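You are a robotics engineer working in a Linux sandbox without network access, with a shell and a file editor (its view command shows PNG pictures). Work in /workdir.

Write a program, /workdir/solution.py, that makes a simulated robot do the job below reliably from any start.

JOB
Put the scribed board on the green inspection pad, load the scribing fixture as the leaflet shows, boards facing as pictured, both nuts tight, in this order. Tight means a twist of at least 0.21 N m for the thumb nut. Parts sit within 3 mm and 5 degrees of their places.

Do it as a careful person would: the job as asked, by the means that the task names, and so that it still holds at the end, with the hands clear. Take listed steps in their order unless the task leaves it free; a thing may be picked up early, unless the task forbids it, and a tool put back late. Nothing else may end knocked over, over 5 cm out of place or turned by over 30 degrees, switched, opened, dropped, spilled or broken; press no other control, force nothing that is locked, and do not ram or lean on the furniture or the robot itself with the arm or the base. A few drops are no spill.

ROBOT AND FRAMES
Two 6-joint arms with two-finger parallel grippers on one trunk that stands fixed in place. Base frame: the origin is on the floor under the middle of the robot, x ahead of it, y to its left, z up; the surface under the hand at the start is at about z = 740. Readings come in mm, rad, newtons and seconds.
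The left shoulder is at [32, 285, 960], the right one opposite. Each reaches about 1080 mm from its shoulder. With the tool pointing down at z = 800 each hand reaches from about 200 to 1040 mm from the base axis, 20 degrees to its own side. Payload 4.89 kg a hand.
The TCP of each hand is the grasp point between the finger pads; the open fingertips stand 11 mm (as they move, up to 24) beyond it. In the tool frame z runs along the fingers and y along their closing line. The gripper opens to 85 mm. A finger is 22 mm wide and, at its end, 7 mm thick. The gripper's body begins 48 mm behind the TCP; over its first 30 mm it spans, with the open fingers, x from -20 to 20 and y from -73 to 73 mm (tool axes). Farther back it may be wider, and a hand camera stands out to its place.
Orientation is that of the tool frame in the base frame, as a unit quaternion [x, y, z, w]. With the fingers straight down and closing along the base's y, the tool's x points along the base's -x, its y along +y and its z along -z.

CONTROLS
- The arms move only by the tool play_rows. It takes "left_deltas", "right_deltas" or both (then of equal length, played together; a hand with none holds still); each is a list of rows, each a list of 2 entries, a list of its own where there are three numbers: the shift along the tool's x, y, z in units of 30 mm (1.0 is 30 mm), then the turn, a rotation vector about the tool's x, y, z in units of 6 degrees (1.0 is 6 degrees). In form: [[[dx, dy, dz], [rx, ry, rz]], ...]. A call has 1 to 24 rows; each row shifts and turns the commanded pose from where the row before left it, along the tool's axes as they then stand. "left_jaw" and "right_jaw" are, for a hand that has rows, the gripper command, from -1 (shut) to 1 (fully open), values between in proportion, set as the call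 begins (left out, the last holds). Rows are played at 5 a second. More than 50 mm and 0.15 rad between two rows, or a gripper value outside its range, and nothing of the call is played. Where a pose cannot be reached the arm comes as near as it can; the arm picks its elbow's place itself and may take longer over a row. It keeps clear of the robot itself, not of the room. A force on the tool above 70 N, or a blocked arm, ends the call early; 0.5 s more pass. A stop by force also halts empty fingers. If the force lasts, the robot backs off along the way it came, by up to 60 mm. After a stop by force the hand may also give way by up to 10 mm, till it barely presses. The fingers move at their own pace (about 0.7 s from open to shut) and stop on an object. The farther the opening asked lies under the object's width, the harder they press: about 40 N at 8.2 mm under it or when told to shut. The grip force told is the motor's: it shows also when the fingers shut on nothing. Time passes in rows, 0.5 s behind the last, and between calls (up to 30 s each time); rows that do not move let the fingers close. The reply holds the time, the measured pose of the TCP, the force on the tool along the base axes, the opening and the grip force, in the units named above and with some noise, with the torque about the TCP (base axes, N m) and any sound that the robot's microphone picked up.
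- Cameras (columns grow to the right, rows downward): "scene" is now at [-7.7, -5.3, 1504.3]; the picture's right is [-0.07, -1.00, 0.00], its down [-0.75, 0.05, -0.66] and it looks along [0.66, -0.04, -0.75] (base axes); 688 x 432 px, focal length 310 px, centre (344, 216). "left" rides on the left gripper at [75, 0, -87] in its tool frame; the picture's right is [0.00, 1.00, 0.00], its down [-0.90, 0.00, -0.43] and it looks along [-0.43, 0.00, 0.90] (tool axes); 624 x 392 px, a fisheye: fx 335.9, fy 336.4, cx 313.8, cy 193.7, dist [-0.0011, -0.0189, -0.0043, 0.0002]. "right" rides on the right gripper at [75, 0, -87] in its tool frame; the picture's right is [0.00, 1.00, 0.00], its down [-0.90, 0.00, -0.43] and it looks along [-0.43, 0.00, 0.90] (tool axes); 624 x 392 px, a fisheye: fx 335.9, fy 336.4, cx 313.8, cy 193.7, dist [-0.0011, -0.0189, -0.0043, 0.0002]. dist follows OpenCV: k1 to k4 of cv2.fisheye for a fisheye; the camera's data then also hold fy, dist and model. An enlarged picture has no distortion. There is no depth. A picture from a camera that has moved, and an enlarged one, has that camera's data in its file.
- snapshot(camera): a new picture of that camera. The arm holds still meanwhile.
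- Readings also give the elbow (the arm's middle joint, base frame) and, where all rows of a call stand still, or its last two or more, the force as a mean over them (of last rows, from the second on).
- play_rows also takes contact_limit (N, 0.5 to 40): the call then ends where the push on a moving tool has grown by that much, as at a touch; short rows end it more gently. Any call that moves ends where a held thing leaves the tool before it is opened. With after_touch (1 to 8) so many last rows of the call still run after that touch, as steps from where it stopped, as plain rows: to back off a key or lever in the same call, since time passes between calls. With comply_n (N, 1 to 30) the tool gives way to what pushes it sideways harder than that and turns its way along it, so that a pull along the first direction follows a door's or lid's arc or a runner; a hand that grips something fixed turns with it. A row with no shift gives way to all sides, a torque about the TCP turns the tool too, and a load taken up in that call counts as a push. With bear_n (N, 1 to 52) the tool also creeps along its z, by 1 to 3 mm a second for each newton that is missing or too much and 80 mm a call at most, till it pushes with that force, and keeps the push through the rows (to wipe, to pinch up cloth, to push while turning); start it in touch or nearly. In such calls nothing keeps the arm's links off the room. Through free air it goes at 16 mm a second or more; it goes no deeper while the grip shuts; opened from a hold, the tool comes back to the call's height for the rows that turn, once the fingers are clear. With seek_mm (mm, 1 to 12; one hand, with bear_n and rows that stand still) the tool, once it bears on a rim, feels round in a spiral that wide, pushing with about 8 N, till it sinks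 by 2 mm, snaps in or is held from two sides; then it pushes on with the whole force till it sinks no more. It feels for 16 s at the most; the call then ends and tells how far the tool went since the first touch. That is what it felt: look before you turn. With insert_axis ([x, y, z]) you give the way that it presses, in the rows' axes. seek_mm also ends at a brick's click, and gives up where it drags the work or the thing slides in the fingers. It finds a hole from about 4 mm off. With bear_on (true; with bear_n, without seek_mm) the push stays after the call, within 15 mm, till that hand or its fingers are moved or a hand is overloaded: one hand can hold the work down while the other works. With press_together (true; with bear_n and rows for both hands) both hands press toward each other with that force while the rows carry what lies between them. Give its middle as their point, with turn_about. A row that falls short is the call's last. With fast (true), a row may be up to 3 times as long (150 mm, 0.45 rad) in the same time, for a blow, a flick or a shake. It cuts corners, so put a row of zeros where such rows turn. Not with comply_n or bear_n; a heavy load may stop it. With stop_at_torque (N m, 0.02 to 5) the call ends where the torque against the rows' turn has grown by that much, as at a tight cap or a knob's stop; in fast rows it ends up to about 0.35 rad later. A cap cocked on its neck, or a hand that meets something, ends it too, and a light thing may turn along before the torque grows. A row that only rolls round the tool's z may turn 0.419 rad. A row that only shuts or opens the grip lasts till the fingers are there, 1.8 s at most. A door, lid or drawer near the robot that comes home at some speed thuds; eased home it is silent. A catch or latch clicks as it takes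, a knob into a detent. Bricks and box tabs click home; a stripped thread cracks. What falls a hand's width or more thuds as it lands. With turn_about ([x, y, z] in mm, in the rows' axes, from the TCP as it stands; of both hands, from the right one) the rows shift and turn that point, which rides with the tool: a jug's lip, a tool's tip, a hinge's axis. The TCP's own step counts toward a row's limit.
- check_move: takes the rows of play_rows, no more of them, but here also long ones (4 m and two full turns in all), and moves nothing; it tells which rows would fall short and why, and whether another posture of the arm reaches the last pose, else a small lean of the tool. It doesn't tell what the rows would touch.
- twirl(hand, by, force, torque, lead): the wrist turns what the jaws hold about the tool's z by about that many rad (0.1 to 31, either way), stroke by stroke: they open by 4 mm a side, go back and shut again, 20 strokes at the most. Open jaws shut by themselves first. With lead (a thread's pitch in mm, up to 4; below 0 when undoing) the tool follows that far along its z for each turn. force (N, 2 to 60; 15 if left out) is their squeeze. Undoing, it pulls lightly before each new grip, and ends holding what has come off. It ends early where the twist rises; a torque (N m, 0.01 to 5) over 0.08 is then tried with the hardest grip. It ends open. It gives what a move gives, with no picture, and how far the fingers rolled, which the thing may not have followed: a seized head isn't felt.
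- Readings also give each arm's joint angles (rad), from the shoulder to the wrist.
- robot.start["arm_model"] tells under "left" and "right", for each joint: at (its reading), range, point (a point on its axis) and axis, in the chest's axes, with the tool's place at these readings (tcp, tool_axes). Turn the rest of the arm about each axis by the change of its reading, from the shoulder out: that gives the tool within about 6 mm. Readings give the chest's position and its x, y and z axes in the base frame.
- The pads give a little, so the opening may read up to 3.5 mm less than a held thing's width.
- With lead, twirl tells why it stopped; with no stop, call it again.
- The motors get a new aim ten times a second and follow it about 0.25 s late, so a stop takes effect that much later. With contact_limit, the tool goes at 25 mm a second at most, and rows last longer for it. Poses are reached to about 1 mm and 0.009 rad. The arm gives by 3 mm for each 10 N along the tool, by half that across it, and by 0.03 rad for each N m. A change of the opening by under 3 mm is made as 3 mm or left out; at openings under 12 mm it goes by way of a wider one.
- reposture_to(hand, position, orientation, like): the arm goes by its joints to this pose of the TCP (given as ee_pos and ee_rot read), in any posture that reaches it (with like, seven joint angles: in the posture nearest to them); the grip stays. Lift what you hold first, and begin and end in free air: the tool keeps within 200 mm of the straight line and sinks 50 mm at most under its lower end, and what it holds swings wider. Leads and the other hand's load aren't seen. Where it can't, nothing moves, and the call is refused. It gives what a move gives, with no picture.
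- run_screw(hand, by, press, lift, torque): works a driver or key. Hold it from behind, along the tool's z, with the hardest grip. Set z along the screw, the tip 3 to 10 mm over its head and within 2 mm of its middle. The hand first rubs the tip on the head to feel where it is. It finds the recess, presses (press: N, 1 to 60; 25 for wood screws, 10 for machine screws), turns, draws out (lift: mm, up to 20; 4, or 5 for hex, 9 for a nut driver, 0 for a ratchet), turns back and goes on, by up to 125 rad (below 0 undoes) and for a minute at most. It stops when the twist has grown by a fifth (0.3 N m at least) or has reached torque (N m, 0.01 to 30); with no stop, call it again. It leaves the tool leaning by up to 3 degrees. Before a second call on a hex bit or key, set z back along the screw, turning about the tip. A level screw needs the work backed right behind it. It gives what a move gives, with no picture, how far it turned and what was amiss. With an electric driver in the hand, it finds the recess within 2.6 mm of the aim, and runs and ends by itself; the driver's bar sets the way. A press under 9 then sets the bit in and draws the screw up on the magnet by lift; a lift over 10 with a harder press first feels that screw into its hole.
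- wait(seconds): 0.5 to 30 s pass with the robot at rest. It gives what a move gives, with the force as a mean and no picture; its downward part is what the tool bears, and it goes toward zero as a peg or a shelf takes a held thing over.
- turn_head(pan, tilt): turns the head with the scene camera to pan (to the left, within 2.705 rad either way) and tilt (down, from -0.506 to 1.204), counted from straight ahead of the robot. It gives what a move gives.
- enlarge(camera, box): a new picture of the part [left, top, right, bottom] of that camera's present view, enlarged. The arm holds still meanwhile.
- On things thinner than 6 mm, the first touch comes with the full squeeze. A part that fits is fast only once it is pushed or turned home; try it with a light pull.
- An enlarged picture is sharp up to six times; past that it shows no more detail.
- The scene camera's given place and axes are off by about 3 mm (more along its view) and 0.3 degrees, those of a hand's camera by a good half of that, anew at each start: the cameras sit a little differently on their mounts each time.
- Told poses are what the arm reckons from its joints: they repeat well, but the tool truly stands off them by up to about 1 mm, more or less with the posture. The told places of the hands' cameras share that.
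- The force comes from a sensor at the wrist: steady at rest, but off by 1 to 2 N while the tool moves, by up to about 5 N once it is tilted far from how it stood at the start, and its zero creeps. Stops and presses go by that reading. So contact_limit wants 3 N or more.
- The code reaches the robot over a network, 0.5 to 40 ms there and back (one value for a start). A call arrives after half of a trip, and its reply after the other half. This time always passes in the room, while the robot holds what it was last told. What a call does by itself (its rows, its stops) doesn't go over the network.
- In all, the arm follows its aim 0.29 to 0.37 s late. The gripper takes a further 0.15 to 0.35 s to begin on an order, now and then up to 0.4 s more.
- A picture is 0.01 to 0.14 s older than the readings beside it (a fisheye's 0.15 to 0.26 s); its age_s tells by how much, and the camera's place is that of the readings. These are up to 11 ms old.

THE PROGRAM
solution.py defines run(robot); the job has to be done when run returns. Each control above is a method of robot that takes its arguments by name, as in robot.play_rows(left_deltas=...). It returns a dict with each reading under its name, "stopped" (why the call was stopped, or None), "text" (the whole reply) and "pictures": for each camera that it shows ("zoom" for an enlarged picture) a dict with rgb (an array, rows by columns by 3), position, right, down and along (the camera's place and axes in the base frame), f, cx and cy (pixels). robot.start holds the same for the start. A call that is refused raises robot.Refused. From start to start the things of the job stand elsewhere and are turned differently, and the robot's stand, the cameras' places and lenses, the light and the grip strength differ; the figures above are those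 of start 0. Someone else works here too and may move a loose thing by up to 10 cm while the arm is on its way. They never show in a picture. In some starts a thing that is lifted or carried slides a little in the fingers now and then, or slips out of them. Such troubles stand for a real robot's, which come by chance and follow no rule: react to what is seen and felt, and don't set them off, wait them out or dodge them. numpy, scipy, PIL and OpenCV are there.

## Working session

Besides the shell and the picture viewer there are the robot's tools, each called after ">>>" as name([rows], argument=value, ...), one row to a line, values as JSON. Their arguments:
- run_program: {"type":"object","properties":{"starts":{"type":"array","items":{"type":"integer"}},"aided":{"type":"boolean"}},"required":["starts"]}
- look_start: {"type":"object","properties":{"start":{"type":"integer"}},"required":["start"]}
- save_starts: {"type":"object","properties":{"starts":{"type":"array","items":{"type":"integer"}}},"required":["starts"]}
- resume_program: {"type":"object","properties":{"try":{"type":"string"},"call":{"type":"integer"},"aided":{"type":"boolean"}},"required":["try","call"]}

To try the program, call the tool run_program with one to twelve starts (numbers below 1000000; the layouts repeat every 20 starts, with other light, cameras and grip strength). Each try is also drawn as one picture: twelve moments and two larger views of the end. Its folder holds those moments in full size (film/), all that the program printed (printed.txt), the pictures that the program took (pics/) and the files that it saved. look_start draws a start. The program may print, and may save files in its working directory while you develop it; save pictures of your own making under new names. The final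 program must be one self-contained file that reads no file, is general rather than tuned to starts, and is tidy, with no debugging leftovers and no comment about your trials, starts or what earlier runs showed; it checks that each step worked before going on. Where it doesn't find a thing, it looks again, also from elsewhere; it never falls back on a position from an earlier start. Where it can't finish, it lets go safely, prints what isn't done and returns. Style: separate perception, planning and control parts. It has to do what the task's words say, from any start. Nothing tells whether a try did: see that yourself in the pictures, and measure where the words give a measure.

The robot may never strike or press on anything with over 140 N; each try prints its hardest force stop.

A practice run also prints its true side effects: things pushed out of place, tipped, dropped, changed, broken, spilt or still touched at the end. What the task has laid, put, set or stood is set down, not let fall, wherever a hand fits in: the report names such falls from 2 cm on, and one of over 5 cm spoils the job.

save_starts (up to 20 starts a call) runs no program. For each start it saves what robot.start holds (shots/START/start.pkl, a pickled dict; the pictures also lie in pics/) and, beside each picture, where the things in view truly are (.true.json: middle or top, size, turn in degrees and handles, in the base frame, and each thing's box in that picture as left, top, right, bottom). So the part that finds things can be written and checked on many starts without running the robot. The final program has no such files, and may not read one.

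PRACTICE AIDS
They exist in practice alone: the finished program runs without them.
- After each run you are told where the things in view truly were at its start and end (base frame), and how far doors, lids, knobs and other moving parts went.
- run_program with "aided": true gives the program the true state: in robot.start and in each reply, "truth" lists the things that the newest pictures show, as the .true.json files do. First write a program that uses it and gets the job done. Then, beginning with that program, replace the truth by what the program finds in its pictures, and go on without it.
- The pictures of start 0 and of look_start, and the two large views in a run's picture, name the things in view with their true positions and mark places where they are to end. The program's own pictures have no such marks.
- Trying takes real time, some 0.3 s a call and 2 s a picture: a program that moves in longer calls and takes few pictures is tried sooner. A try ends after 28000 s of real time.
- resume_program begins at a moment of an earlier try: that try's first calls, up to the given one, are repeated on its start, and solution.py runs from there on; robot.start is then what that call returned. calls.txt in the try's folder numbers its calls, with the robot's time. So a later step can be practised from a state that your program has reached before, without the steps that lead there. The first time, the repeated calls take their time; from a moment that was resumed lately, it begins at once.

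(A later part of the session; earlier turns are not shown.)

```bash
cd /workdir && ls runs/029_start20 && cat dev/dbg.py | head -170
```

```text
calls.txt
d054_r0_nut.jpg
d054_r0_nut.pkl
d054_r0_pad.jpg
d054_r0_pad.pkl
d054_r1_nut.jpg
d054_r1_nut.pkl
d054_r1_pad.jpg
d054_r1_pad.pkl
d058_r0_nut.jpg
d058_r0_nut.pkl
d058_r1_nut.jpg
d058_r1_nut.pkl
d064_r0_nut.jpg
d064_r0_nut.pkl
d064_r1_nut.jpg
d064_r1_nut.pkl
d064_r2_nut.jpg
d064_r2_nut.pkl
d071_r0_nut.jpg
d071_r0_nut.pkl
d071_r0_pad.jpg
d071_r0_pad.pkl
d071_r1_nut.jpg
d071_r1_nut.pkl
d071_r1_pad.jpg
d071_r1_pad.pkl
d073_m_board.jpg
d073_m_board.pkl
d077_r0_board.jpg
d077_r0_board.pkl
d077_r0_nut.jpg
d077_r0_nut.pkl
d077_r1_board.jpg
d077_r1_board.pkl
d077_r1_nut.jpg
d077_r1_nut.pkl
d081_m_board.jpg
d081_m_board.pkl
d088_m_board.jpg
d088_m_board.pkl
d090_m_board.jpg
d090_m_board.pkl
d097_m_board.jpg
d097_m_board.pkl
d101_m_board.jpg
d101_m_board.pkl
d107_r0_nut.jpg
d107_r0_nut.pkl
d107_r0_pad.jpg
d107_r0_pad.pkl
d107_r1_nut.jpg
d107_r1_nut.pkl
d107_r1_pad.jpg
d107_r1_pad.pkl
d109_m_board.jpg
d109_m_board.pkl
d113_r0_board.jpg
d113_r0_board.pkl
d113_r1_board.jpg
d113_r1_board.pkl
d117_m_board.jpg
d117_m_board.pkl
d126_m_board.jpg
d126_m_board.pkl
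d129_m_board.jpg
d129_m_board.pkl
d135_m_board.jpg
d135_m_board.pkl
d139_m_board.jpg
d139_m_board.pkl
d145_r0_board.jpg
d145_r0_board.pkl
d145_r1_board.jpg
d145_r1_board.pkl
d149_m_board.jpg
d149_m_board.pkl
d157_m_board.jpg
d157_m_board.pkl
d160_m_board.jpg
d160_m_board.pkl
d164_m_board.jpg
d164_m_board.pkl
d168_m_board.jpg
d168_m_board.pkl
d174_r0_board.jpg
d174_r0_board.pkl
d174_r1_board.jpg
d174_r1_board.pkl
d178_m_board.jpg
d178_m_board.pkl
d184_m_board.jpg
d184_m_board.pkl
d187_m_board.jpg
d187_m_board.pkl
d192_m_board.jpg
d192_m_board.pkl
d196_m_board.jpg
d196_m_board.pkl
d202_r0_board.jpg
d202_r0_board.pkl
d202_r1_board.jpg
d202_r1_board.pkl
d206_m_board.jpg
d206_m_board.pkl
d213_m_board.jpg
d213_m_board.pkl
d216_m_board.jpg
d216_m_board.pkl
d221_m_board.jpg
d221_m_board.pkl
d225_m_board.jpg
d225_m_board.pkl
d231_r0_board.jpg
d231_r0_board.pkl
d231_r1_board.jpg
d231_r1_board.pkl
d235_m_board.jpg
d235_m_board.pkl
d244_m_board.jpg
d244_m_board.pkl
d246_m_board.jpg
d246_m_board.pkl
d250_m_board.jpg
d250_m_board.pkl
d254_m_board.jpg
d254_m_board.pkl
d260_r0_board.jpg
d260_r0_board.pkl
d260_r1_board.jpg
d260_r1_board.pkl
d264_m_board.jpg
d264_m_board.pkl
d271_m_board.jpg
d271_m_board.pkl
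d273_m_board.jpg
d273_m_board.pkl
d277_m_board.jpg
d277_m_board.pkl
d281_m_board.jpg
d281_m_board.pkl
d282_m_board.jpg
d282_m_board.pkl
d284_m_board.jpg
d284_m_board.pkl
d286_m_board.jpg
d286_m_board.pkl
d288_m_board.jpg
d288_m_board.pkl
d290_m_board.jpg
d290_m_board.pkl
d292_m_board.jpg
d292_m_board.pkl
d297_r0_holder.jpg
d297_r0_holder.pkl
d297_r0_nut.jpg
d297_r0_nut.pkl
d297_r0_standing.jpg
d297_r0_standing.pkl
d297_r1_holder.jpg
d297_r1_holder.pkl
d297_r1_nut.jpg
d297_r1_nut.pkl
d297_r1_standing.jpg
d297_r1_standing.pkl
d301_m_pin.jpg
d301_m_pin.pkl
d308_m_pin.jpg
d308_m_pin.pkl
d310_m_pin.jpg
d310_m_pin.pkl
d314_m_pin.jpg
d314_m_pin.pkl
d318_m_pin.jpg
d318_m_pin.pkl
d324_r0_holder.jpg
d324_r0_holder.pkl
d324_r0_nut.jpg
d324_r0_nut.pkl
d324_r0_standing.jpg
d324_r0_standing.pkl
d324_r1_holder.jpg
d324_r1_holder.pkl
d324_r1_nut.jpg
d324_r1_nut.pkl
d324_r1_standing.jpg
d324_r1_standing.pkl
d328_m_pin.jpg
d328_m_pin.pkl
d334_m_pin.jpg
d334_m_pin.pkl
d336_m_pin.jpg
d336_m_pin.pkl
d340_m_pin.jpg
d340_m_pin.pkl
d344_m_pin.jpg
d344_m_pin.pkl
d345_m_pin.jpg
d345_m_pin.pkl
d347_m_pin.jpg
d347_m_pin.pkl
d351_m_board.jpg
d351_m_board.pkl
d353_m_board.jpg
d353_m_board.pkl
d355_m_board.jpg
d355_m_board.pkl
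d357_m_board.jpg
d357_m_board.pkl
d359_m_board.jpg
d359_m_board.pkl
d361_m_board.jpg
d361_m_board.pkl
d365_r0_mask.jpg
d365_r0_mask.pkl
d365_r1_mask.jpg
d365_r1_mask.pkl
d369_m_mask.jpg
d369_m_mask.pkl
d375_m_mask.jpg
d375_m_mask.pkl
d381_r0_mask.jpg
d381_r0_mask.pkl
d381_r1_mask.jpg
d381_r1_mask.pkl
d385_m_mask.jpg
d385_m_mask.pkl
d391_m_mask.jpg
d391_m_mask.pkl
d394_m_mask.jpg
d394_m_mask.pkl
d402_m_mask.jpg
d402_m_mask.pkl
d406_m_mask.jpg
d406_m_mask.pkl
d410_m_nut.jpg
d410_m_nut.pkl
d416_r0_holder.jpg
d416_r0_holder.pkl
d416_r0_nut.jpg
d416_r0_nut.pkl
d416_r1_holder.jpg
d416_r1_holder.pkl
d416_r1_nut.jpg
d416_r1_nut.pkl
d422_r0_nut.jpg
d422_r0_nut.pkl
d422_r1_nut.jpg
d422_r1_nut.pkl
d422_r2_nut.jpg
d422_r2_nut.pkl
d426_m_nut.jpg
d426_m_nut.pkl
d434_m_nut.jpg
d434_m_nut.pkl
d436_m_nut.jpg
d436_m_nut.pkl
d441_m_nut.jpg
d441_m_nut.pkl
d443_m_nut.jpg
d443_m_nut.pkl
d447_m_nut.jpg
d447_m_nut.pkl
d451_m_nut.jpg
d451_m_nut.pkl
d458_m_nut.jpg
d458_m_nut.pkl
d460_m_nut.jpg
d460_m_nut.pkl
d466_r0_holder.jpg
d466_r0_holder.pkl
d466_r0_nut.jpg
d466_r0_nut.pkl
d466_r1_holder.jpg
d466_r1_holder.pkl
d466_r1_nut.jpg
d466_r1_nut.pkl
d470_m_nut.jpg
d470_m_nut.pkl
d479_m_nut.jpg
d479_m_nut.pkl
d481_m_nut.jpg
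d481_m_nut.pkl
d485_m_nut.jpg
d485_m_nut.pkl
d487_m_nut.jpg
d487_m_nut.pkl
d493_m_nut.jpg
d493_m_nut.pkl
d497_m_nut.jpg
d497_m_nut.pkl
d504_m_nut.jpg
d504_m_nut.pkl
d506_m_nut.jpg
d506_m_nut.pkl
d507_m_nut.jpg
d507_m_nut.pkl
d514_m_nut.jpg
d514_m_nut.pkl
d521_r0_pad.jpg
d521_r0_pad.pkl
d521_r1_pad.jpg
d521_r1_pad.pkl
d523_m_board.jpg
d523_m_board.pkl
film
film.png
log.txt
pics
printed.txt
solution.py
state048.pkl
state064.pkl
state073.pkl
state101.pkl
state109.pkl
state139.pkl
state168.pkl
state196.pkl
state225.pkl
state254.pkl
state292.pkl
state318.pkl
state361.pkl
state369.pkl
state375.pkl
state410.pkl
state460.pkl
state514.pkl


# ---- development aids
import pickle, time as _time
np.set_printoptions(precision=2, suppress=True, linewidth=220)
_st = {"n": 0, "calls": 0, "t": 0}
_logf = open("log.txt", "w")
def P(f):
    if f is None: return "None"
    return "[%.2f %.2f %.2f|%.1f %.1f %.1f]" % (*f[:3, 3], *np.degrees(Rotation.from_matrix(pose(yaw=-yaw_of(f))[:3, :3] @ f[:3, :3]).as_rotvec()[:2]), np.degrees(yaw_of(f)))
_print = print
def log(*a):
    _print("#%d %.0fs" % (_st["calls"], _st["t"]), *[round(float(x), 2) if isinstance(x, (float, np.floating)) else x for x in a], flush=True, file=_logf)
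def print(*a):
    log("PRINT", *a); _print("#%d" % _st["calls"], *a)
def _savev(view, name, kind=None, frames=()):
    im = np.clip(view.rgb, 0, 255).astype(np.uint8)[..., ::-1].copy()
    for frame in frames:
        for e in outline_of(kind, frame)(apply(inverse(frame), view.eye)):
            pts = apply(frame, e.points)
            if len(pts):
                for (u, v), s in zip(view.project(pts), view.sees(pts)):
                    if abs(u) < 2000 and abs(v) < 2000:
                        cv2.circle(im, (int(u * 16), int(v * 16)), 16, (0, 255, 0) if s else (0, 0, 255), -1, cv2.LINE_AA, 4)
    name = "d%03d_%s" % (_st["calls"], name)
    cv2.imwrite(name + ".jpg", im, [cv2.IMWRITE_JPEG_QUALITY, 80])
    lens = {k: v for k, v in view.lens.items() if k != "rgb"}
    pickle.dump(dict(call=_st["calls"], lens=lens, pose=view.pose, tool=view.tool, opening=view.opening, frames=list(frames), kind=kind and kind.name,
                     gains=np.mean(view.rgb, (0, 1)) / np.mean(view.lens["rgb"], (0, 1))), open(name + ".pkl", "wb"))
_fits = []
_fit_outline = fit_outline
def fit_outline(*a, **k):
    f = _fit_outline(*a, **k); _fits.append(round(f.support, 2)); return f
_measure = measure
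def measure(view, kind, expected, *a, **k):
    _fits.clear(); r = _measure(view, kind, expected, *a, **k)
    log("measure", kind.name.split()[-1], P(r), "rel", P(None if r is None else inverse(expected) @ r), _fits,
        "tool", P(None if r is None else POINT_DOWN @ inverse(view.tool) @ r), "open", view.opening)
    _savev(view, "m_" + kind.name.split()[-1], kind, [expected if r is None else r]); return r
_recognise = recognise
def recognise(views, kind, centre, half, *a, **k):
    t = _time.process_time(); r = _recognise(views, kind, centre, half, *a, **k)
    log("recognise", kind.name.split()[-1], np.round(centre[:2]), half, ["%s %.2f" % (P(f.pose), f.support) for f in r], "cpu", _time.process_time() - t)
    for i, view in enumerate(views): _savev(view, "r%d_" % i + kind.name.split()[-1], kind, [f.pose for f in r if f.support > DOUBTFUL])
    return r
_standing_pins = standing_pins
def standing_pins(views, *a):
    _fits.clear(); r = _standing_pins(views, *a)
    log("standing", ["%s %.2f" % (P(f.pose), f.support) for f in r], _fits)
    for i, view in enumerate(views): _savev(view, "r%d_standing" % i, PIN, [f.pose for f in r])
    return r
_calibrate = calibrate
def calibrate(s, f):
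    r = _calibrate(s, f); log("calib", [len(x[1]) for x in s], P(r[0]), P(r[1]), r[2]); return r
_plan_grasp = plan_grasp
def plan_grasp(kind, part, *a, **k):
    t = _time.process_time(); g = _plan_grasp(kind, part, *a, **k)
    log("grasp", kind.name, P(part), *(("->", P(g.pose @ POINT_DOWN), "dz", g.pose[2, 3] - part[2, 3], [round(float(x), 1) for x in g[1:]], "ov", overlap(g.pose, g[1:3], a[1], a[2])) if g else ()), "cpu", _time.process_time() - t); return g
def _wrap(cls, name, show):
    f = getattr(cls, name)
    def g(self, *a, **k):
        r = f(self, *a, **k); show(self, r, *a, **k); return r
    setattr(cls, name, g)
_wrap(Bench, "survey", lambda s, r, kinds, *a, **k: log("survey", P(s.fixture), {k.name.split()[-1] + str(i): np.round(f[:2, 3]).tolist() for k in kinds for i, f in enumerate(s.seen[k.name])}))
_wrap(Hand, "feel", lambda s, r, t, *a, **k: log("feel", r, s.pose[:3, 3] - t[:3, 3], s.force))
_wrap(Hand, "press", lambda s, r, *a, **k: log("press", a, k, P(s.pose @ POINT_DOWN), s.force))
_wrap(Hand, "twirl", lambda s, r, *a, **k: log("twirl", k, r, P(s.pose @ POINT_DOWN), _st.get("extra")))
class _Spy:
    def __init__(s, robot):
        s._r = robot; s.start = robot.start; s.Refused = robot.Refused; s.last = {}
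    def __getattr__(s, name):
        f = getattr(s._r, name)
        def call(**kw):
            r = f(**kw); _st["calls"] += 1; _st["t"] = r.get("time_s", _st["t"])
            txt = r["text"]; _st["truth"] = r.get("truth")
            _st["extra"] = [l for l in txt.split("\n") if l.startswith(("fingers", "strokes"))]
            if r.get("stopped") and "changed by as much" not in r["stopped"] and name != "twirl": log("STOP", r["stopped"], r.get("left_ee_pos"), r.get("right_ee_pos"))
            for l in txt.split("\n"):
                if "sound" in l or "heard" in l: log("SOUND", l)
            return r
        return call
_KINDS = {k.name: k for k in list(globals().values()) if isinstance(k, Kind)}
import io, base64, zlib
class _Pk(pickle.Pickler):
    def persistent_id(s, o):
        if isinstance(o, _Spy): return "robot"
        if isinstance(o, Kind): return o.name
def _state(job):
    objs = dict(bench=job.bench, left=job.left, right=job.right, lh=job.left.hand, rh=job.right.hand, lc=job.left.hand.camera, rc=job.right.hand.camera, sc=job.bench.camera)
    st = {}
    for n, o in objs.items():
        st[n] = {k: (("Load", *v) if isinstance(v, Load) else ({**v, "rgb": np.zeros(v["rgb"].shape[:2] + (0,))} if k == "lens" else (vars(v) if k == "arm" else v))) for k, v in vars(o).items() if k not in ("robot", "hands", "camera", "hand", "bench")}
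    st["loaded"] = job.loaded
    return st
def _checkpoint():
    job = _st.get("job")
    if job is not None:
        with open("state%03d.pkl" % _st["calls"], "wb") as f: _Pk(f).dump((len(job.steps), _st["calls"], _state(job)))
        log("checkpoint")
def _restore(spy, blob):
    class U(pickle.Unpickler):
        def persistent_load(s, i): return spy if i == "robot" else _KINDS[i]
    n, _st["calls"], st = U(io.BytesIO(zlib.decompress(base64.b64decode(blob)))).load()
    new = lambda c: c.__new__(c)
    objs = dict(bench=new(Bench), left=new(Worker), right=new(Worker), lh=new(Hand), rh=new(Hand), lc=new(Camera), rc=new(Camera), sc=new(Camera))
    for name, o in objs.items():
        for k, v in st[name].items():
            if k == "arm": w = new(Arm); vars(w).update(v); v = w
            if isinstance(v, tuple) and v and isinstance(v[0], str) and v[0] == "Load": v = Load(*v[1:])
            setattr(o, k, v)
        o.robot = spy
    b = objs["bench"]; b.hands = objs["lh"], objs["rh"]; b.camera = objs["sc"]
    for w, h, c in (("left", "lh", "lc"), ("right", "rh", "rc")):
        objs[w].hand, objs[w].bench, objs[h].camera = objs[h], b, objs[c]
    g = globals(); keep = g["Hand"], g["Bench"], g["Worker"]
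    g["Hand"] = lambda r, side: objs[side[0] + "h"]; g["Bench"] = lambda *a: b; g["Worker"] = lambda h, *a: objs[h.side]
    job = _Job(spy); g["Hand"], g["Bench"], g["Worker"] = keep
    job.steps = job.steps[len(job.steps) - n:]; job.loaded = st["loaded"]
    return job
for _n in ("find", "recover"):
    def _mk(f):
        def g(self, *a, **k):
            _checkpoint(); return f(self, *a, **k)
        return g
    setattr(Worker, _n, _mk(getattr(Worker, _n)))
_Job = Job
_BLOB = None
_HOOK = None
def Job(spy):
    job = _st["job"] = _restore(spy, _BLOB) if _BLOB else _Job(spy)
    if _HOOK: _HOOK(job)
    return job
_run = run
def run(robot):
    _run(_Spy(robot))
def _dump(name, views, **extra):
    pickle.dump(dict(views=[dict(lens=v.lens, pose=v.pose, tool=v.tool, opening=v.opening, gains=v.rgb.mean((0, 1)) / v.lens["rgb"].mean((0, 1))) for v in views], **extra), open("s%03d_%s.pkl" % (_st["calls"], name), "wb"))
def _drop(w, target, fraction):
    h = w.hand
    way = [h.aim] + carrying_route(h.aim, target, h.load, w.bench.relief(), h.arm, w.fixture)[:-1]
    poses = [p for a, b in zip(way[1:], way[2:]) if not np.allclose(a, b) for p in interpolate(a, b, h.arm, 20.0, 0.14)]
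    k = int(fraction * len(poses))
    h.move([way[1]] + poses[:max(k - 2, 0)], 20.1)
    h.follow(poses[max(k - 2, 0):k + 1], 20.1, **{h.side + "_jaw": (h.opening + 3.5) / 42.5 - 1})
    log("DROPPED", P(h.pose @ h.load.pose))
def _sample(w, kind, name):
    h = w.hand; guess = h.pose[:3, 3].copy(); h.load = None
    h.jaws(85); guess[2] = TABLE_Z + 20
    wide, near = [], []
    for y in (-40, 40):
        w.travel(look_pose(guess + (0, y, 0), w.fixture)); wide.append(h.view(guess + corners(140, 140)))
        truth = [t for t in _st["truth"] or [] if kind.name.split()[-1] in str(t.get("name", t)) and "holder" not in str(t)]
    log("truth", [(t.get("centre"), t.get("tilt"), t.get("yaw")) for t in truth])
    cs = [np.array(t["centre"]) for t in truth if "centre" in t and all(np.linalg.norm(np.array(t["centre"]) - o) > 2 for o in _st.setdefault("old", []) + [f[:3, 3] - (0, 0, k.size[2] / 2) for k, f in w.bench.placed])]
    c = min(cs, key=lambda c: np.linalg.norm(c - guess)) if cs else guess
    _st["old"].append(c)
    for y in (40, -40):
        w.travel(look_pose(c + (0, y, 0), w.fixture, TABLE_Z + 125)); near.append(h.view(c + corners(45, 45)))
    _dump(name, wide + near, guess=guess, truth=c, fixture=w.fixture, placed=[(k.name, f) for k, f in w.bench.placed], seen=w.bench.seen)
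    cv2.imwrite("s%03d_%s.jpg" % (_st["calls"], name), np.clip(near[0].rgb, 0, 255).astype(np.uint8)[..., ::-1])
    return c
_follow = Hand.follow
def follow(self, *a, **k):
    r = _follow(self, *a, **k)
    if not r and self._miss() > 3.5: log("MISS", self.side, self.pose[:3, 3] - self.aim[:3, 3], P(self.aim @ POINT_DOWN))
    return r
Hand.follow = follow
```

```bash
cd /workdir && grep -h MISS runs/029*/log.txt | head -20; for s in 20 29 33; do echo == $s; grep -n -B14 -A14 "mask is no longer" runs/029_start$s/log.txt | cut -c1-220; done
```

```text
#350 494s MISS right [ 2.34 -0.94 -2.58] [662.76 143.34 818.48|-0.4 0.3 0.0]
#344 494s MISS right [-0.62 -0.04 -4.01] [713.12 94.34 857.81|0.0 0.0 -0.0]
#349 500s MISS right [-0.07 -0.37 -3.55] [729.07 45.37 825.35|0.0 -0.0 0.0]
#370 512s MISS right [ 1.63 -1.67 -4.2 ] [732.87 -367.53 950.00|-0.0 0.0 0.0]
#373 514s MISS right [ 2.23 -0.77 -4.3 ] [732.87 -447.53 950.00|0.0 0.0 0.0]
#378 523s MISS right [ 1.7  -0.44 -4.98] [742.50 -407.46 806.08|0.0 0.0 81.8]
#381 526s MISS right [ 2.01 -0.57 -5.06] [742.09 -407.33 806.26|-0.0 0.0 81.8]
#129 186s MISS left [3.4  0.64 1.01] [751.10 -84.54 790.59|0.3 0.3 0.0]
#318 439s MISS right [ 0.  -0.1 -3.5] [661.00 93.80 832.60|0.1 0.1 0.5]
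#322 444s MISS right [-1.19  0.26 -4.7 ] [545.39 -156.66 910.00|0.0 0.0 0.0]
#325 447s MISS right [-1.29 -0.34 -4.3 ] [545.39 -236.66 910.00|-0.0 -0.0 -0.0]
#330 454s MISS right [-0.81  0.4  -3.88] [554.71 -196.80 824.38|0.0 0.0 -0.0]
#332 455s MISS right [-0.89 -0.04 -3.82] [554.69 -196.56 824.32|-0.0 0.0 -0.0]
== 20
120-#340 463s measure pin [716.58 -133.21 797.66|0.1 0.1 -0.2] rel [0.01 -0.23 -0.26|0.0 0.0 0.0] [0.86] tool [0.28 -0.53 -4.04|-0.1 0.1 -0.0] open 10.1
121-#344 467s measure pin [716.53 -133.05 797.89|0.0 0.1 0.1] rel [-0.02 0.27 -0.10|0.0 0.0 0.0] [0.86] tool [0.07 -0.57 -31.61|-0.2 0.2 0.1] open 20.9
122-#345 467s measure pin [716.54 -133.07 797.74|0.0 0.1 0.1] rel [-0.01 0.25 -0.24|0.0 0.0 0.0] [0.87] tool [0.08 -0.59 -31.75|-0.2 0.2 0.1] open 20.9
123-#347 470s measure pin [612.24 92.64 798.06|0.1 0.0 0.1] rel [-0.01 0.10 -0.08|0.1 0.0 -0.0] [0.83] tool [0.63 0.46 -58.74|0.2 0.2 0.1] open 20.9
124-#351 474s measure board [628.61 43.10 765.66|-0.0 -0.1 -0.0] rel [0.31 -0.48 -0.06|-0.0 -0.2 -0.1] [1.0] tool [0.59 0.40 -59.24|-0.0 -0.0 -0.0] open 84.7
125-#353 476s measure board [628.50 -20.23 765.75|-0.1 -0.1 0.2] rel [0.12 0.18 0.06|-0.1 -0.2 0.2] [1.0] tool [0.08 0.97 -59.15|-0.1 -0.0 0.4] open 84.7
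126-#355 477s measure board [628.40 -84.91 765.45|-0.1 -0.1 0.3] rel [-0.07 -0.49 -0.21|-0.1 -0.2 0.2] [1.0] tool [-0.22 0.19 -59.25|-0.1 0.0 0.3] open 84.7
127-#357 479s measure board [700.23 43.64 765.06|0.1 -0.1 0.1] rel [-0.07 -0.03 -0.60|0.0 -0.2 0.0] [1.0] tool [-0.09 0.06 -59.64|0.2 -0.0 0.1] open 84.7
128-#359 481s measure board [700.38 -21.05 765.36|-0.0 -0.1 -0.1] rel [0.00 -0.73 -0.28|-0.0 -0.1 -0.2] [1.0] tool [0.26 -0.25 -58.74|-0.0 0.0 -0.1] open 84.7
129-#361 483s measure board [700.08 -85.15 765.51|-0.1 -0.1 0.0] rel [-0.39 -0.83 -0.10|-0.1 -0.2 -0.0] [1.0] tool [-0.24 -0.05 -59.49|-0.1 -0.0 0.0] open 84.7
130-#361 483s checkpoint
131-#365 487s recognise mask [ 792. -444.] 120.0 ['[793.29 -439.96 745.33|-0.1 0.2 45.3] 1.00'] cpu 0.77
132-#365 487s grasp window mask [793.29 -439.96 745.33|0.0 0.0 45.3] -> [793.29 -439.96 772.48|0.0 0.0 -44.7] dz 27.15 [12.0, 24.0, 0.0] ov -0.0 cpu 0.04
133-#369 493s measure mask None rel None [0.0, 0.0] tool None open 24.0
134:#369 493s PRINT Trying again: the window mask is no longer where it was
135-#369 493s checkpoint
136-#375 501s measure mask None rel None [0.0, 0.0] tool None open 35.3
137-#375 501s checkpoint
138-#381 509s recognise mask [ 793. -440.] 120.0 ['[828.45 -396.33 745.25|-0.1 0.2 44.8] 1.00'] cpu 0.76
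139-#381 509s grasp window mask [828.45 -396.33 746.30|0.0 0.0 44.8] -> [828.45 -396.33 773.45|0.0 0.0 -45.2] dz 27.15 [12.0, 24.0, 0.0] ov -0.0 cpu 0.05
140-#385 514s measure mask [828.66 -396.20 746.41|-0.0 0.0 44.8] rel [0.23 -0.05 0.11|-0.0 0.0 0.0] [1.0] tool [-0.41 0.36 -59.88|0.3 0.1 90.0] open 23.5
141-#387 519s feel False [-0.26 -0.6   0.04] [-0.6 -0.1  0.4]
142-#391 522s measure mask [827.56 -396.97 764.03|0.1 0.1 44.9] rel [-1.11 0.16 0.02|0.1 0.1 0.1] [0.94] tool [-0.36 -0.59 -27.36|0.4 0.1 90.0] open 13.9
143-#394 531s measure mask [666.25 -19.67 811.87|-0.1 0.1 -0.2] rel [0.56 -0.28 0.24|-0.2 0.1 -0.1] [1.0] tool [-0.08 -0.03 -27.13|0.2 0.2 89.9] open 13.9
144-#400 543s feel False [ 0.18 -0.65  1.21] [-1.3 -0.1  2.9]
145-#402 544s measure mask [664.51 -20.75 772.15|-0.1 0.1 0.3] rel [0.04 0.32 0.08|-0.1 -0.2 0.1] [1.0] tool [-0.40 0.01 -27.05|0.2 0.1 90.0] open 13.9
146-#406 548s measure mask [664.27 -20.91 772.46|0.0 0.0 0.3] rel [-0.11 -0.54 0.10|0.0 0.0 0.2] [0.96] tool [0.30 -0.23 -55.24|0.4 0.0 89.9] open 24.5
147-#410 554s measure nut None rel None [0.0, 0.0] tool None open 40.3
148-#410 554s measure nut None rel None [0.0, 0.0] tool None open 40.3
== 29
144-#398 566s measure pin [716.18 -132.45 798.57|0.1 0.1 -0.0] rel [0.12 -0.21 0.59|0.0 0.1 -0.0] [0.86] tool [-0.44 0.62 -34.03|0.2 -0.0 -0.2] open 20.9
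145-#399 566s measure pin [716.16 -132.46 798.53|0.1 0.1 -0.0] rel [0.10 -0.22 0.55|0.0 0.1 -0.0] [0.88] tool [-0.47 0.61 -34.07|0.2 -0.0 -0.2] open 20.9
146-#401 569s measure pin [612.28 93.60 798.66|0.1 0.1 -0.0] rel [0.17 -0.18 0.31|0.0 0.0 -0.0] [0.93] tool [0.50 -0.52 -59.94|0.0 -0.0 -0.1] open 20.9
147-#405 573s measure board [628.02 45.22 765.63|0.1 -0.2 0.3] rel [-0.07 0.39 -0.24|-0.0 -0.2 0.3] [1.0] tool [-0.16 0.20 -60.17|-0.0 -0.3 0.2] open 84.8
148-#407 575s measure board [628.26 -19.58 765.63|0.0 -0.2 -0.1] rel [0.19 -0.41 -0.15|-0.0 -0.2 -0.1] [1.0] tool [0.18 -0.12 -60.27|-0.2 -0.3 -0.2] open 84.8
149-#409 576s measure board [627.69 -82.92 765.39|0.0 -0.2 -0.2] rel [-0.37 0.25 -0.30|-0.0 -0.2 -0.2] [1.0] tool [-0.49 0.54 -60.11|-0.2 -0.3 -0.3] open 84.8
150-#411 579s measure board [699.58 45.29 765.68|0.1 -0.2 0.0] rel [-0.51 0.48 -0.16|0.0 -0.2 0.1] [1.0] tool [-0.30 0.68 -60.13|0.0 -0.3 -0.2] open 84.8
151-#413 580s measure board [700.16 -19.05 765.59|0.0 -0.1 0.1] rel [0.09 0.14 -0.15|-0.1 -0.1 0.1] [1.0] tool [-0.12 0.71 -60.01|-0.2 -0.2 -0.0] open 84.8
152-#415 582s measure board [700.42 -82.93 765.77|0.0 -0.1 -0.1] rel [0.36 0.26 0.12|-0.0 -0.2 -0.1] [1.0] tool [0.85 0.55 -59.83|-0.1 -0.3 -0.3] open 84.8
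153-#415 582s checkpoint
154-#419 586s recognise holder [ 572. -309.] 110 ['[571.50 -309.04 755.91|-0.0 -0.0 81.3] 0.78'] cpu 0.63
155-#419 586s recognise mask [ 740. -425.] 120.0 ['[742.32 -423.96 745.57|-0.1 -0.0 -12.2] 0.99'] cpu 0.8
156-#419 586s grasp window mask [742.32 -423.96 745.57|0.0 0.0 -12.2] -> [742.32 -423.96 772.72|0.0 0.0 77.8] dz 27.15 [12.0, 24.0, 0.0] ov -0.0 cpu 0.04
157-#423 594s measure mask None rel None [0.0, 0.0] tool None open 24.5
158:#423 594s PRINT Trying again: the window mask is no longer where it was
159-#423 594s checkpoint
160-#429 603s measure mask None rel None [0.0, 0.09] tool None open 35.3
161-#429 603s checkpoint
162-#435 610s recognise holder [ 572. -309.] 110 ['[571.71 -308.73 756.07|-0.0 0.0 81.3] 0.73'] cpu 0.75
163-#435 610s recognise mask [ 742. -424.] 120.0 ['[777.56 -395.80 746.33|-0.1 0.1 -11.4] 1.00', '[748.72 -537.81 746.51|0.1 0.3 -11.5] 0.30'] cpu 7.41
164-#435 610s grasp window mask [777.56 -395.80 746.33|0.0 0.0 -11.4] -> [777.56 -395.80 773.48|0.0 0.0 78.6] dz 27.15 [12.0, 24.0, 0.0] ov -0.0 cpu 0.04
165-#439 624s measure mask [777.32 -395.52 746.79|0.1 0.0 -11.4] rel [-0.29 0.22 0.47|0.1 0.0 -0.0] [0.98] tool [0.11 0.58 -60.21|-0.0 0.3 -90.2] open 23.6
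166-#441 628s feel False [ 0.38 -0.18 -0.04] [ 0.2  0.2 -0.3]
167-#445 632s measure mask [775.97 -395.42 764.57|0.3 0.1 -11.3] rel [-0.75 -0.16 -0.12|0.3 -0.1 0.1] [1.0] tool [-0.13 1.37 -27.33|0.2 0.1 -90.0] open 14.0
168-#448 640s measure mask [664.11 -19.94 812.53|0.2 -0.4 0.0] rel [0.27 0.09 -0.14|0.0 0.1 0.1] [1.0] tool [-0.04 1.10 -27.46|0.2 0.2 -90.0] open 14.0
169-#452 651s feel True [-0.49 -0.13  0.97] [ 0.4  0.5 -2.6]
170-#454 652s measure mask [663.71 -19.54 772.35|0.3 -0.0 0.0] rel [0.03 -0.30 0.42|0.0 -0.0 -0.0] [1.0] tool [-0.34 1.07 -27.05|0.3 0.2 -90.0] open 14.0
171-#458 656s measure mask [663.87 -19.26 772.51|0.1 -0.0 0.0] rel [-0.21 -0.08 0.05|-0.0 -0.0 0.0] [0.99] tool [-0.06 1.09 -56.88|0.1 0.1 -90.0] open 24.8
172-#462 663s measure nut None rel None [0.0, 0.0] tool None open 40.9
== 33
115-#330 454s measure pin [766.85 -84.20 797.77|-0.2 0.1 -0.3] rel [0.05 0.25 -0.40|-0.0 0.0 -0.0] [0.78] tool [-0.05 -0.60 -3.43|-0.2 0.1 -0.0] open 9.9
116-#334 458s measure pin [766.91 -84.15 797.91|-0.0 0.1 -0.1] rel [0.07 0.07 0.17|-0.0 0.0 0.0] [0.87] tool [0.12 -0.64 -33.09|-0.0 0.1 0.2] open 21.6
117-#335 458s measure pin [766.91 -84.16 797.85|-0.0 0.1 -0.1] rel [0.07 0.05 0.12|-0.0 0.0 0.0] [0.86] tool [0.11 -0.66 -33.15|-0.0 0.1 0.2] open 21.6
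118-#337 461s measure pin [663.12 142.66 796.68|0.0 0.0 -0.1] rel [-0.10 0.70 -1.10|0.0 -0.0 0.0] [0.9] tool [0.70 0.60 -60.82|0.3 0.1 -0.3] open 21.6
119-#341 466s measure board [679.43 93.08 764.97|-0.0 -0.2 -0.1] rel [0.30 0.15 -0.40|-0.0 -0.2 0.0] [1.0] tool [0.41 0.40 -60.53|0.1 -0.1 -0.3] open 84.7
120-#343 467s measure board [679.55 28.75 764.63|-0.0 -0.2 -0.3] rel [0.53 -0.18 -0.73|-0.0 -0.2 -0.2] [1.0] tool [0.43 -0.33 -60.27|0.1 -0.1 -0.5] open 84.7
121-#345 469s measure board [679.65 -35.36 764.79|-0.1 -0.2 -0.3] rel [0.73 -0.29 -0.56|-0.1 -0.2 -0.2] [1.0] tool [0.53 -0.14 -60.71|0.1 -0.1 -0.6] open 84.7
122-#347 471s measure board [751.79 92.55 764.58|0.0 -0.2 -0.0] rel [0.66 -0.27 -0.77|0.0 -0.2 0.1] [1.0] tool [0.77 -0.31 -60.82|0.3 -0.1 -0.3] open 84.7
123-#349 473s measure board [751.43 28.68 764.97|-0.0 -0.2 -0.4] rel [0.41 -0.14 -0.39|-0.0 -0.2 -0.3] [1.0] tool [0.61 -0.10 -60.44|0.1 -0.1 -0.6] open 84.7
124-#351 475s measure board [750.64 -35.32 765.20|-0.1 -0.2 -0.3] rel [-0.28 -0.14 -0.14|-0.1 -0.2 -0.2] [1.0] tool [0.22 -0.20 -60.00|0.1 -0.1 -0.5] open 84.7
125-#351 475s checkpoint
126-#355 479s recognise mask [ 810. -338.] 120.0 ['[815.93 -343.33 745.25|0.1 -0.1 -84.6] 1.00'] cpu 0.82
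127-#355 479s grasp window mask [815.93 -343.33 746.30|0.0 0.0 -84.6] -> [815.93 -343.33 773.45|0.0 0.0 5.4] dz 27.15 [12.0, 24.0, 0.0] ov -0.0 cpu 0.04
128-#359 484s measure mask None rel None [0.0, 0.16] tool None open 24.0
129:#359 484s PRINT Trying again: the window mask is no longer where it was
130-#359 484s checkpoint
131-#365 493s measure mask None rel None [0.0, 0.07] tool None open 34.8
132-#365 493s checkpoint
133-#371 500s recognise mask [ 816. -343.] 120.0 ['[835.75 -395.55 746.39|-0.2 -0.0 -86.3] 1.00'] cpu 0.77
134-#371 500s grasp window mask [835.75 -395.55 746.39|0.0 0.0 -86.3] -> [835.75 -395.55 773.54|0.0 0.0 3.7] dz 27.15 [12.0, 24.0, 0.0] ov -0.0 cpu 0.04
135-#375 506s measure mask [835.84 -395.23 745.57|0.1 -0.0 -86.3] rel [-0.31 0.12 -0.82|0.1 -0.0 0.0] [1.0] tool [-0.31 -0.14 -60.63|-0.1 -0.1 -89.9] open 24.0
136-#377 510s feel False [ 0.16  0.03 -0.12] [0.3 0.7 0.9]
137-#381 514s measure mask [835.78 -396.13 763.60|-0.0 0.0 -86.3] rel [0.64 -0.05 0.33|0.1 -0.1 -0.1] [0.97] tool [-0.17 -0.67 -26.70|-0.3 -0.1 -90.0] open 14.1
138-#384 523s measure mask [714.43 27.50 811.91|-0.1 -0.0 -179.8] rel [-0.84 1.13 -0.09|0.1 0.1 0.0] [1.0] tool [0.96 0.16 -26.79|-0.2 0.0 -90.0] open 14.1
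139-#387 535s feel True [ 0.23  0.18 14.56] [-0.2  0.5 -0.9]
140-#390 539s press (6,) {'comply_n': 2} [715.90 28.20 811.90|0.2 -0.5 90.0] [-0.4  0.7  3.8]
141-#392 542s press (6,) {'comply_n': 2} [715.90 28.20 811.90|0.2 -0.5 90.0] [0.1 0.9 3.3]
142-#393 547s STOP stopped in row 7 (right hand): it sank and bears again, or is held from two sides; the commanded pose is now the measured one [440.1, 399.3, 1100.5] [715.7, 31.4, 797.4]
143-#394 548s press (6,) {'seek_mm': 4} [715.70 31.30 797.70|-0.6 6.4 90.2] [-0.2  1.3 -1.8]
```

```bash
cd /workdir && sed -n 138,175p runs/029_start33/log.txt | cut -c1-230; echo; grep -n -B8 -A22 "it sank" runs/029_start38/log.txt | cut -c1-230
```

```text
#384 523s measure mask [714.43 27.50 811.91|-0.1 -0.0 -179.8] rel [-0.84 1.13 -0.09|0.1 0.1 0.0] [1.0] tool [0.96 0.16 -26.79|-0.2 0.0 -90.0] open 14.1
#387 535s feel True [ 0.23  0.18 14.56] [-0.2  0.5 -0.9]
#390 539s press (6,) {'comply_n': 2} [715.90 28.20 811.90|0.2 -0.5 90.0] [-0.4  0.7  3.8]
#392 542s press (6,) {'comply_n': 2} [715.90 28.20 811.90|0.2 -0.5 90.0] [0.1 0.9 3.3]
#393 547s STOP stopped in row 7 (right hand): it sank and bears again, or is held from two sides; the commanded pose is now the measured one [440.1, 399.3, 1100.5] [715.7, 31.4, 797.4]
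#394 548s press (6,) {'seek_mm': 4} [715.70 31.30 797.70|-0.6 6.4 90.2] [-0.2  1.3 -1.8]
#395 548s measure mask [715.70 27.67 771.91|0.4 -0.2 -0.1] rel [-0.10 -1.69 0.75|7.0 0.3 -0.3] [0.31, 1.0] tool [-0.73 0.27 -26.03|6.8 0.4 -90.3] open 14.1
#400 556s measure mask [715.49 28.07 771.45|-0.0 0.0 -0.1] rel [0.47 -0.80 -0.61|-0.0 0.0 0.0] [0.97] tool [0.49 -0.97 -61.05|-0.3 0.0 0.1] open 25.5
#404 560s measure nut None rel None [0.0, 0.0] tool None open 40.5
#404 560s measure nut None rel None [0.0, 0.0] tool None open 40.5
#404 560s measure nut None rel None [0.0, 0.0] tool None open 40.5
#404 560s checkpoint
#410 567s recognise holder [ 506. -236.] 110 ['[534.78 -146.15 755.92|0.0 -0.0 72.4] 0.29', '[537.79 -238.79 756.00|-0.0 -0.0 96.0] 0.03'] cpu 0.75
#410 567s recognise nut [ 669. -133.] 120.0 ['[668.28 -133.74 755.67|4.3 -2.8 -0.4] 0.83'] cpu 2.07
#416 574s recognise nut [ 669. -133.] 18 ['[669.45 -132.93 753.63|0.3 -0.5 -0.4] 0.78'] cpu 3.14
#416 574s grasp thumb nut [669.45 -132.93 753.63|0.0 0.0 -0.4] -> [669.45 -132.93 767.24|0.0 0.0 -80.4] dz 13.62 [27.6, 39.6, 0.0] ov -0.0 cpu 0.17
#420 584s measure nut [669.28 -133.69 753.43|-0.1 0.2 -0.4] rel [-0.16 -0.76 -0.20|-0.1 0.2 -0.0] [0.95] tool [0.46 -0.90 -35.37|-0.3 0.4 80.1] open 40.0
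#422 587s feel False [ 0.22  0.39 -0.12] [0.3 0.9 0.8]
#426 592s measure nut [669.19 -134.08 771.59|-0.1 -0.2 -80.5] rel [0.27 -0.14 -1.11|-0.1 -0.2 0.0] [0.93] tool [0.66 -0.46 -14.61|-0.3 -0.4 0.0] open 26.4
#428 596s measure nut [714.61 141.74 812.98|-0.0 -0.5 -0.3] rel [-0.79 -0.39 -0.00|-0.1 -0.3 -0.0] [0.86] tool [-0.13 -0.85 -14.61|-0.4 -0.7 -0.0] open 26.4
#430 601s feel True [0.78 0.08 0.11] [0.5 0.7 1. ]
#432 602s measure nut [715.84 142.08 792.63|0.3 -0.1 -0.3] rel [-0.18 0.14 0.15|0.4 0.0 0.0] [0.95] tool [-0.31 -0.71 -14.47|-0.0 -0.7 0.0] open 26.4
#433 644s twirl {'by': 9, 'force': 15, 'torque': 0.3, 'lead': 1.0} None [715.60 142.40 806.30|1.3 1.0 23.7] ['fingers rolled: 9.006', 'strokes: 5']
#434 644s measure nut [715.58 142.25 791.27|0.8 -0.5 -0.1] rel [0.37 0.38 4.61|0.8 -0.5 0.0] [0.21, 0.85] tool [0.19 -0.46 -15.02|0.1 -2.0 -23.7] open 40.7
#434 644s measure nut [715.54 142.25 791.40|0.5 -0.2 -0.1] rel [0.33 0.38 -0.27|0.5 -0.3 0.0] [0.85] tool [0.15 -0.44 -14.89|-0.3 -1.7 -23.7] open 40.7
#434 644s measure nut [715.54 142.24 791.34|0.7 -0.5 -0.1] rel [0.33 0.37 -5.33|0.7 -0.5 0.0] [0.09, 0.86] tool [0.15 -0.45 -14.95|0.0 -1.9 -23.7] open 40.7
#437 647s feel False [ 0.29 -0.57 -0.35] [0.2 0.5 0.5]
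#438 703s twirl {'by': 15, 'force': 15, 'torque': 0.3, 'lead': np.float64(1.0)} None [715.00 142.00 802.10|-0.1 0.6 -115.8] ['fingers rolled: 14.992', 'strokes: 6']
#439 703s measure nut [714.99 141.07 789.11|-0.6 0.3 -0.1] rel [-0.22 -0.80 2.44|-0.6 0.3 0.0] [0.95] tool [0.98 0.43 -12.98|-1.2 0.5 115.7] open 40.7
#439 703s measure nut [715.04 141.16 789.24|-0.6 0.3 -0.1] rel [-0.17 -0.71 -2.42|-0.6 0.2 0.0] [0.97] tool [0.88 0.43 -12.85|-1.2 0.4 115.7] open 40.7
#439 703s measure nut None rel None [0.32, 0.32] tool None open 40.7
#442 706s feel False [-0.21  0.53  0.31] [-0.1  0.9 -0.2]
#443 770s twirl {'by': 15, 'force': 15, 'torque': 0.3, 'lead': np.float64(1.0)} None [714.90 142.70 799.00|0.7 0.6 -74.5] ['fingers rolled: 14.992', 'strokes: 6']
#444 770s measure nut [715.27 141.33 786.62|-0.1 -0.1 -0.1] rel [0.06 -0.55 -0.05|-0.1 -0.1 0.0] [0.88] tool [1.56 -0.16 -12.36|-0.9 0.4 74.4] open 40.7
#444 770s measure nut [715.25 141.34 786.62|-0.2 -0.2 -0.1] rel [0.04 -0.53 -5.05|-0.2 -0.2 0.0] [0.16, 0.89] tool [1.54 -0.17 -12.37|-1.0 0.2 74.4] open 40.7
#444 770s measure nut None rel None [0.32, 0.32] tool None open 40.7
#446 772s feel False [-0.21  0.03  0.17] [0.4 1.2 0. ]
#447 809s twirl {'by': 15, 'force': 15, 'torque': 0.3, 'lead': np.float64(1.0)} the twist at the wrist rose to the torque asked for [715.20 142.70 798.30|0.1 0.3 -43.2] ['fingers rolled: 6.004', 'strokes: 4']

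133-#369 498s grasp window mask [809.95 -389.08 745.59|0.0 0.0 80.1] -> [809.95 -389.08 772.74|0.0 0.0 -9.9] dz 27.15 [12.0, 24.0, 0.0] ov -0.0 cpu 0.04
134-#373 504s measure mask [810.28 -388.14 746.41|-0.1 -0.0 80.2] rel [0.99 -0.15 0.82|-0.1 -0.0 0.0] [1.0] tool [0.14 -0.53 -58.69|0.0 0.1 89.8] open 24.0
135-#376 509s feel False [-0.28 -0.36 -0.36] [-0.3 -0.7  0.2]
136-#380 514s measure mask [810.44 -388.55 765.02|-0.0 0.0 79.9] rel [-0.51 -0.11 0.41|-0.2 -0.0 -0.2] [1.0] tool [0.41 -0.13 -26.39|0.1 0.1 90.0] open 13.9
137-#383 521s measure mask [713.97 -19.72 811.72|0.0 0.1 -0.1] rel [-1.13 -0.65 0.11|-0.1 0.0 0.1] [1.0] tool [1.07 -1.26 -26.27|-0.1 0.1 90.1] open 13.9
138-#386 531s feel True [-0.13 -0.36 23.87] [ 0.4 -0.6 -2.3]
139-#389 535s press (6,) {'comply_n': 2} [712.90 -20.20 816.10|-0.9 1.2 89.8] [0.1 0.4 1.1]
140-#391 538s press (6,) {'comply_n': 2} [713.20 -19.90 814.80|-1.0 1.3 89.8] [-0.4  0.9  1.8]
141:#392 544s STOP stopped in row 7 (right hand): it sank and bears again, or is held from two sides; the commanded pose is now the measured one [440.2, 398.5, 1099.0] [715.2, -22.0, 799.4]
142-#393 545s press (6,) {'seek_mm': 4} [715.30 -21.90 799.60|1.6 -5.8 90.1] [-0.5 -0.7 -1.7]
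143-#394 545s measure mask [713.73 -18.51 773.49|0.2 -1.0 -180.0] rel [2.09 0.34 -0.07|6.1 0.5 -0.2] [0.37, 0.96] tool [0.72 0.83 -26.35|6.0 0.6 89.9] open 13.9
144-#399 553s measure mask [713.73 -18.75 771.80|0.0 0.0 0.1] rel [-0.39 0.65 -0.55|0.0 -0.0 0.1] [0.97] tool [-0.35 0.97 -60.00|0.1 -0.1 0.2] open 24.5
145-#403 557s measure nut None rel None [0.0, 0.0] tool None open 40.5
146-#403 557s measure nut None rel None [0.0, 0.0] tool None open 40.5
147-#403 557s measure nut None rel None [0.0, 0.0] tool None open 40.5
148-#403 557s checkpoint
149-#409 564s recognise nut [ 765. -182.] 120.0 ['[757.54 -238.34 753.91|-0.8 -0.6 -3.2] 0.89', '[765.47 -182.47 738.60|-6.3 177.0 21.7] 0.86'] cpu 3.98
150-#415 572s recognise nut [ 765. -183.] 18 ['[765.59 -181.87 738.83|18.3 -177.3 168.2] 0.68'] cpu 3.17
151-#415 572s grasp thumb nut [765.59 -181.87 740.43|18.3 -177.3 168.2] -> [761.05 -196.26 762.68|2.1 60.3 -104.0] dz 22.25 [27.6, 39.6, 1.0] ov -0.0 cpu 1.8
152-#420 586s measure nut [764.85 -181.62 739.05|-172.8 -48.8 -31.5] rel [-0.78 -0.26 1.36|0.6 -1.6 0.0] [0.77, 0.88] tool [36.44 -0.64 -37.94|115.6 32.9 72.1] open 40.0
153-#422 590s feel False [-0.42  0.13  0.27] [-0.3 -1.3  1.8]
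154-#423 592s feel True [-0.85 -0.41  2.47] [-0.1 -0.7  2.4]
155-#430 609s feel True [-0.2  -0.23  9.24] [-0.4 -0.9  1.3]
156-#433 612s checkpoint
157-#439 619s recognise holder [ 522. -261.] 110 ['[548.08 -210.09 755.91|0.0 -0.0 63.0] 0.27', '[602.61 -199.92 756.00|0.0 -0.0 8.1] 0.06'] cpu 0.77
158-#439 619s recognise nut [ 681. -280.] 120.0 ['[683.34 -284.36 750.49|6.8 90.4 4.1] 1.00', '[758.72 -237.09 752.43|-1.2 -0.3 0.6] 0.96'] cpu 1.77
159-#445 625s recognise nut [ 676. -284.] 18 ['[683.05 -284.49 752.76|6.7 89.1 3.7] 0.70'] cpu 3.2
160-#445 625s grasp thumb nut [683.05 -284.49 754.23|6.7 89.1 3.7] -> [680.07 -279.60 771.48|16.4 -28.5 175.1] dz 17.25 [27.6, 39.6, 1.0] ov -0.0 cpu 0.4
161-#450 638s measure nut [682.06 -284.17 752.87|6.7 89.3 3.5] rel [1.37 0.20 -1.02|0.2 0.3 -0.0] [0.74, 0.74] tool [-31.23 -0.79 -52.02|20.4 56.6 -160.0] open 40.0
162-#452 643s feel False [ 0.21 -0.51  0.42] [-0.8 -0.4 -0.2]
163-#453 646s feel True [0.14 0.06 2.93] [-0.7 -0.5  0.2]
```

```bash
cd /workdir && grep -h "twirl" runs/029*/log.txt | cut -c1-330 | awk '{ $1=""; $2=""; print }' | sed -E 's/\[[-0-9. |]+\]//' | cut -c1-260 | sort | uniq -c | sort -rn | head -30; cat runs/029_start33/printed.txt | tail -40
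```

```text
     48   twirl {'by': 15, 'force': 15, 'torque': 0.3, 'lead': np.float64(1.0)} None  ['fingers rolled: 14.992', 'strokes: 6']
     24   twirl {'by': 9, 'force': 15, 'torque': 0.3, 'lead': 1.0} None  ['fingers rolled: 9.006', 'strokes: 5']
      6   twirl {'by': 15, 'force': 15, 'torque': 0.3, 'lead': np.float64(1.0)} the twist at the wrist rose to the torque asked for  ['fingers rolled: 0.0', 'strokes: 2']
      3   twirl {'by': 15, 'force': 15, 'torque': 0.3, 'lead': np.float64(1.0)} the twist at the wrist rose to the torque asked for  ['fingers rolled: 6.597', 'strokes: 4']
      2   twirl {'by': 15, 'force': 15, 'torque': 0.3, 'lead': np.float64(1.0)} the twist at the wrist rose to the torque asked for  ['fingers rolled: 5.62', 'strokes: 4']
      1   twirl {'by': 15, 'force': 15, 'torque': 0.3, 'lead': np.float64(1.0)} the twist at the wrist rose to the torque asked for  ['fingers rolled: 7.103', 'strokes: 5']
      1   twirl {'by': 15, 'force': 15, 'torque': 0.3, 'lead': np.float64(1.0)} the twist at the wrist rose to the torque asked for  ['fingers rolled: 6.685', 'strokes: 4']
      1   twirl {'by': 15, 'force': 15, 'torque': 0.3, 'lead': np.float64(1.0)} the twist at the wrist rose to the torque asked for  ['fingers rolled: 6.667', 'strokes: 4']
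      1   twirl {'by': 15, 'force': 15, 'torque': 0.3, 'lead': np.float64(1.0)} the twist at the wrist rose to the torque asked for  ['fingers rolled: 6.58', 'strokes: 4']
      1   twirl {'by': 15, 'force': 15, 'torque': 0.3, 'lead': np.float64(1.0)} the twist at the wrist rose to the torque asked for  ['fingers rolled: 6.405', 'strokes: 5']
      1   twirl {'by': 15, 'force': 15, 'torque': 0.3, 'lead': np.float64(1.0)} the twist at the wrist rose to the torque asked for  ['fingers rolled: 6.283', 'strokes: 5']
      1   twirl {'by': 15, 'force': 15, 'torque': 0.3, 'lead': np.float64(1.0)} the twist at the wrist rose to the torque asked for  ['fingers rolled: 6.213', 'strokes: 4']
      1   twirl {'by': 15, 'force': 15, 'torque': 0.3, 'lead': np.float64(1.0)} the twist at the wrist rose to the torque asked for  ['fingers rolled: 6.161', 'strokes: 4']
      1   twirl {'by': 15, 'force': 15, 'torque': 0.3, 'lead': np.float64(1.0)} the twist at the wrist rose to the torque asked for  ['fingers rolled: 6.144', 'strokes: 4']
      1   twirl {'by': 15, 'force': 15, 'torque': 0.3, 'lead': np.float64(1.0)} the twist at the wrist rose to the torque asked for  ['fingers rolled: 6.004', 'strokes: 4']
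      1   twirl {'by': 15, 'force': 15, 'torque': 0.3, 'lead': np.float64(1.0)} the twist at the wrist rose to the torque asked for  ['fingers rolled: 5.986', 'strokes: 4']
      1   twirl {'by': 15, 'force': 15, 'torque': 0.3, 'lead': np.float64(1.0)} the twist at the wrist rose to the torque asked for  ['fingers rolled: 5.899', 'strokes: 4']
      1   twirl {'by': 15, 'force': 15, 'torque': 0.3, 'lead': np.float64(1.0)} the twist at the wrist rose to the torque asked for  ['fingers rolled: 5.882', 'strokes: 9']
      1   twirl {'by': 15, 'force': 15, 'torque': 0.3, 'lead': np.float64(1.0)} the twist at the wrist rose to the torque asked for  ['fingers rolled: 5.882', 'strokes: 4']
      1   twirl {'by': 15, 'force': 15, 'torque': 0.3, 'lead': np.float64(1.0)} the twist at the wrist rose to the torque asked for  ['fingers rolled: 5.672', 'strokes: 4']
      1   twirl {'by': 15, 'force': 15, 'torque': 0.3, 'lead': np.float64(1.0)} the twist at the wrist rose to the torque asked for  ['fingers rolled: 5.568', 'strokes: 4']
      1   twirl {'by': 15, 'force': 15, 'torque': 0.3, 'lead': np.float64(1.0)} the twist at the wrist rose to the torque asked for  ['fingers rolled: 5.341', 'strokes: 4']
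      1   twirl {'by': 15, 'force': 15, 'torque': 0.3, 'lead': np.float64(1.0)} the twist at the wrist rose to the torque asked for  ['fingers rolled: 5.219', 'strokes: 4']
      1   twirl {'by': 15, 'force': 15, 'torque': 0.3, 'lead': np.float64(1.0)} the twist at the wrist rose to the torque asked for  ['fingers rolled: 5.184', 'strokes: 4']
      1   twirl {'by': 15, 'force': 15, 'torque': 0.3, 'lead': np.float64(1.0)} the twist at the wrist rose to the torque asked for  ['fingers rolled: 3.77', 'strokes: 4']
      1   twirl {'by': 15, 'force': 15, 'torque': 0.3, 'lead': np.float64(1.0)} the twist at the wrist rose to the torque asked for  ['fingers rolled: 1.798', 'strokes: 3']
      1   twirl {'by': 15, 'force': 15, 'torque': 0.3, 'lead': np.float64(1.0)} the twist at the wrist rose to the torque asked for  ['fingers rolled: 1.152', 'strokes: 2']
      1   twirl {'by': 15, 'force': 15, 'torque': 0.3, 'lead': np.float64(1.0)} the twist at the wrist rose to the torque asked for  ['fingers rolled: 0.454', 'strokes: 2']
      1   twirl {'by': 15, 'force': 15, 'torque': 0.3, 'lead': np.float64(1.0)} the twist at the wrist rose to the torque asked for  ['fingers rolled: 0.279', 'strokes: 2']
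      1   twirl {'by': 15, 'force': 15, 'torque': 0.3, 'lead': np.float64(1.0)} the twist at the wrist rose to the torque asked for  ['fingers rolled: 0.14', 'strokes: 2']
#359 Trying again: the window mask is no longer where it was
```

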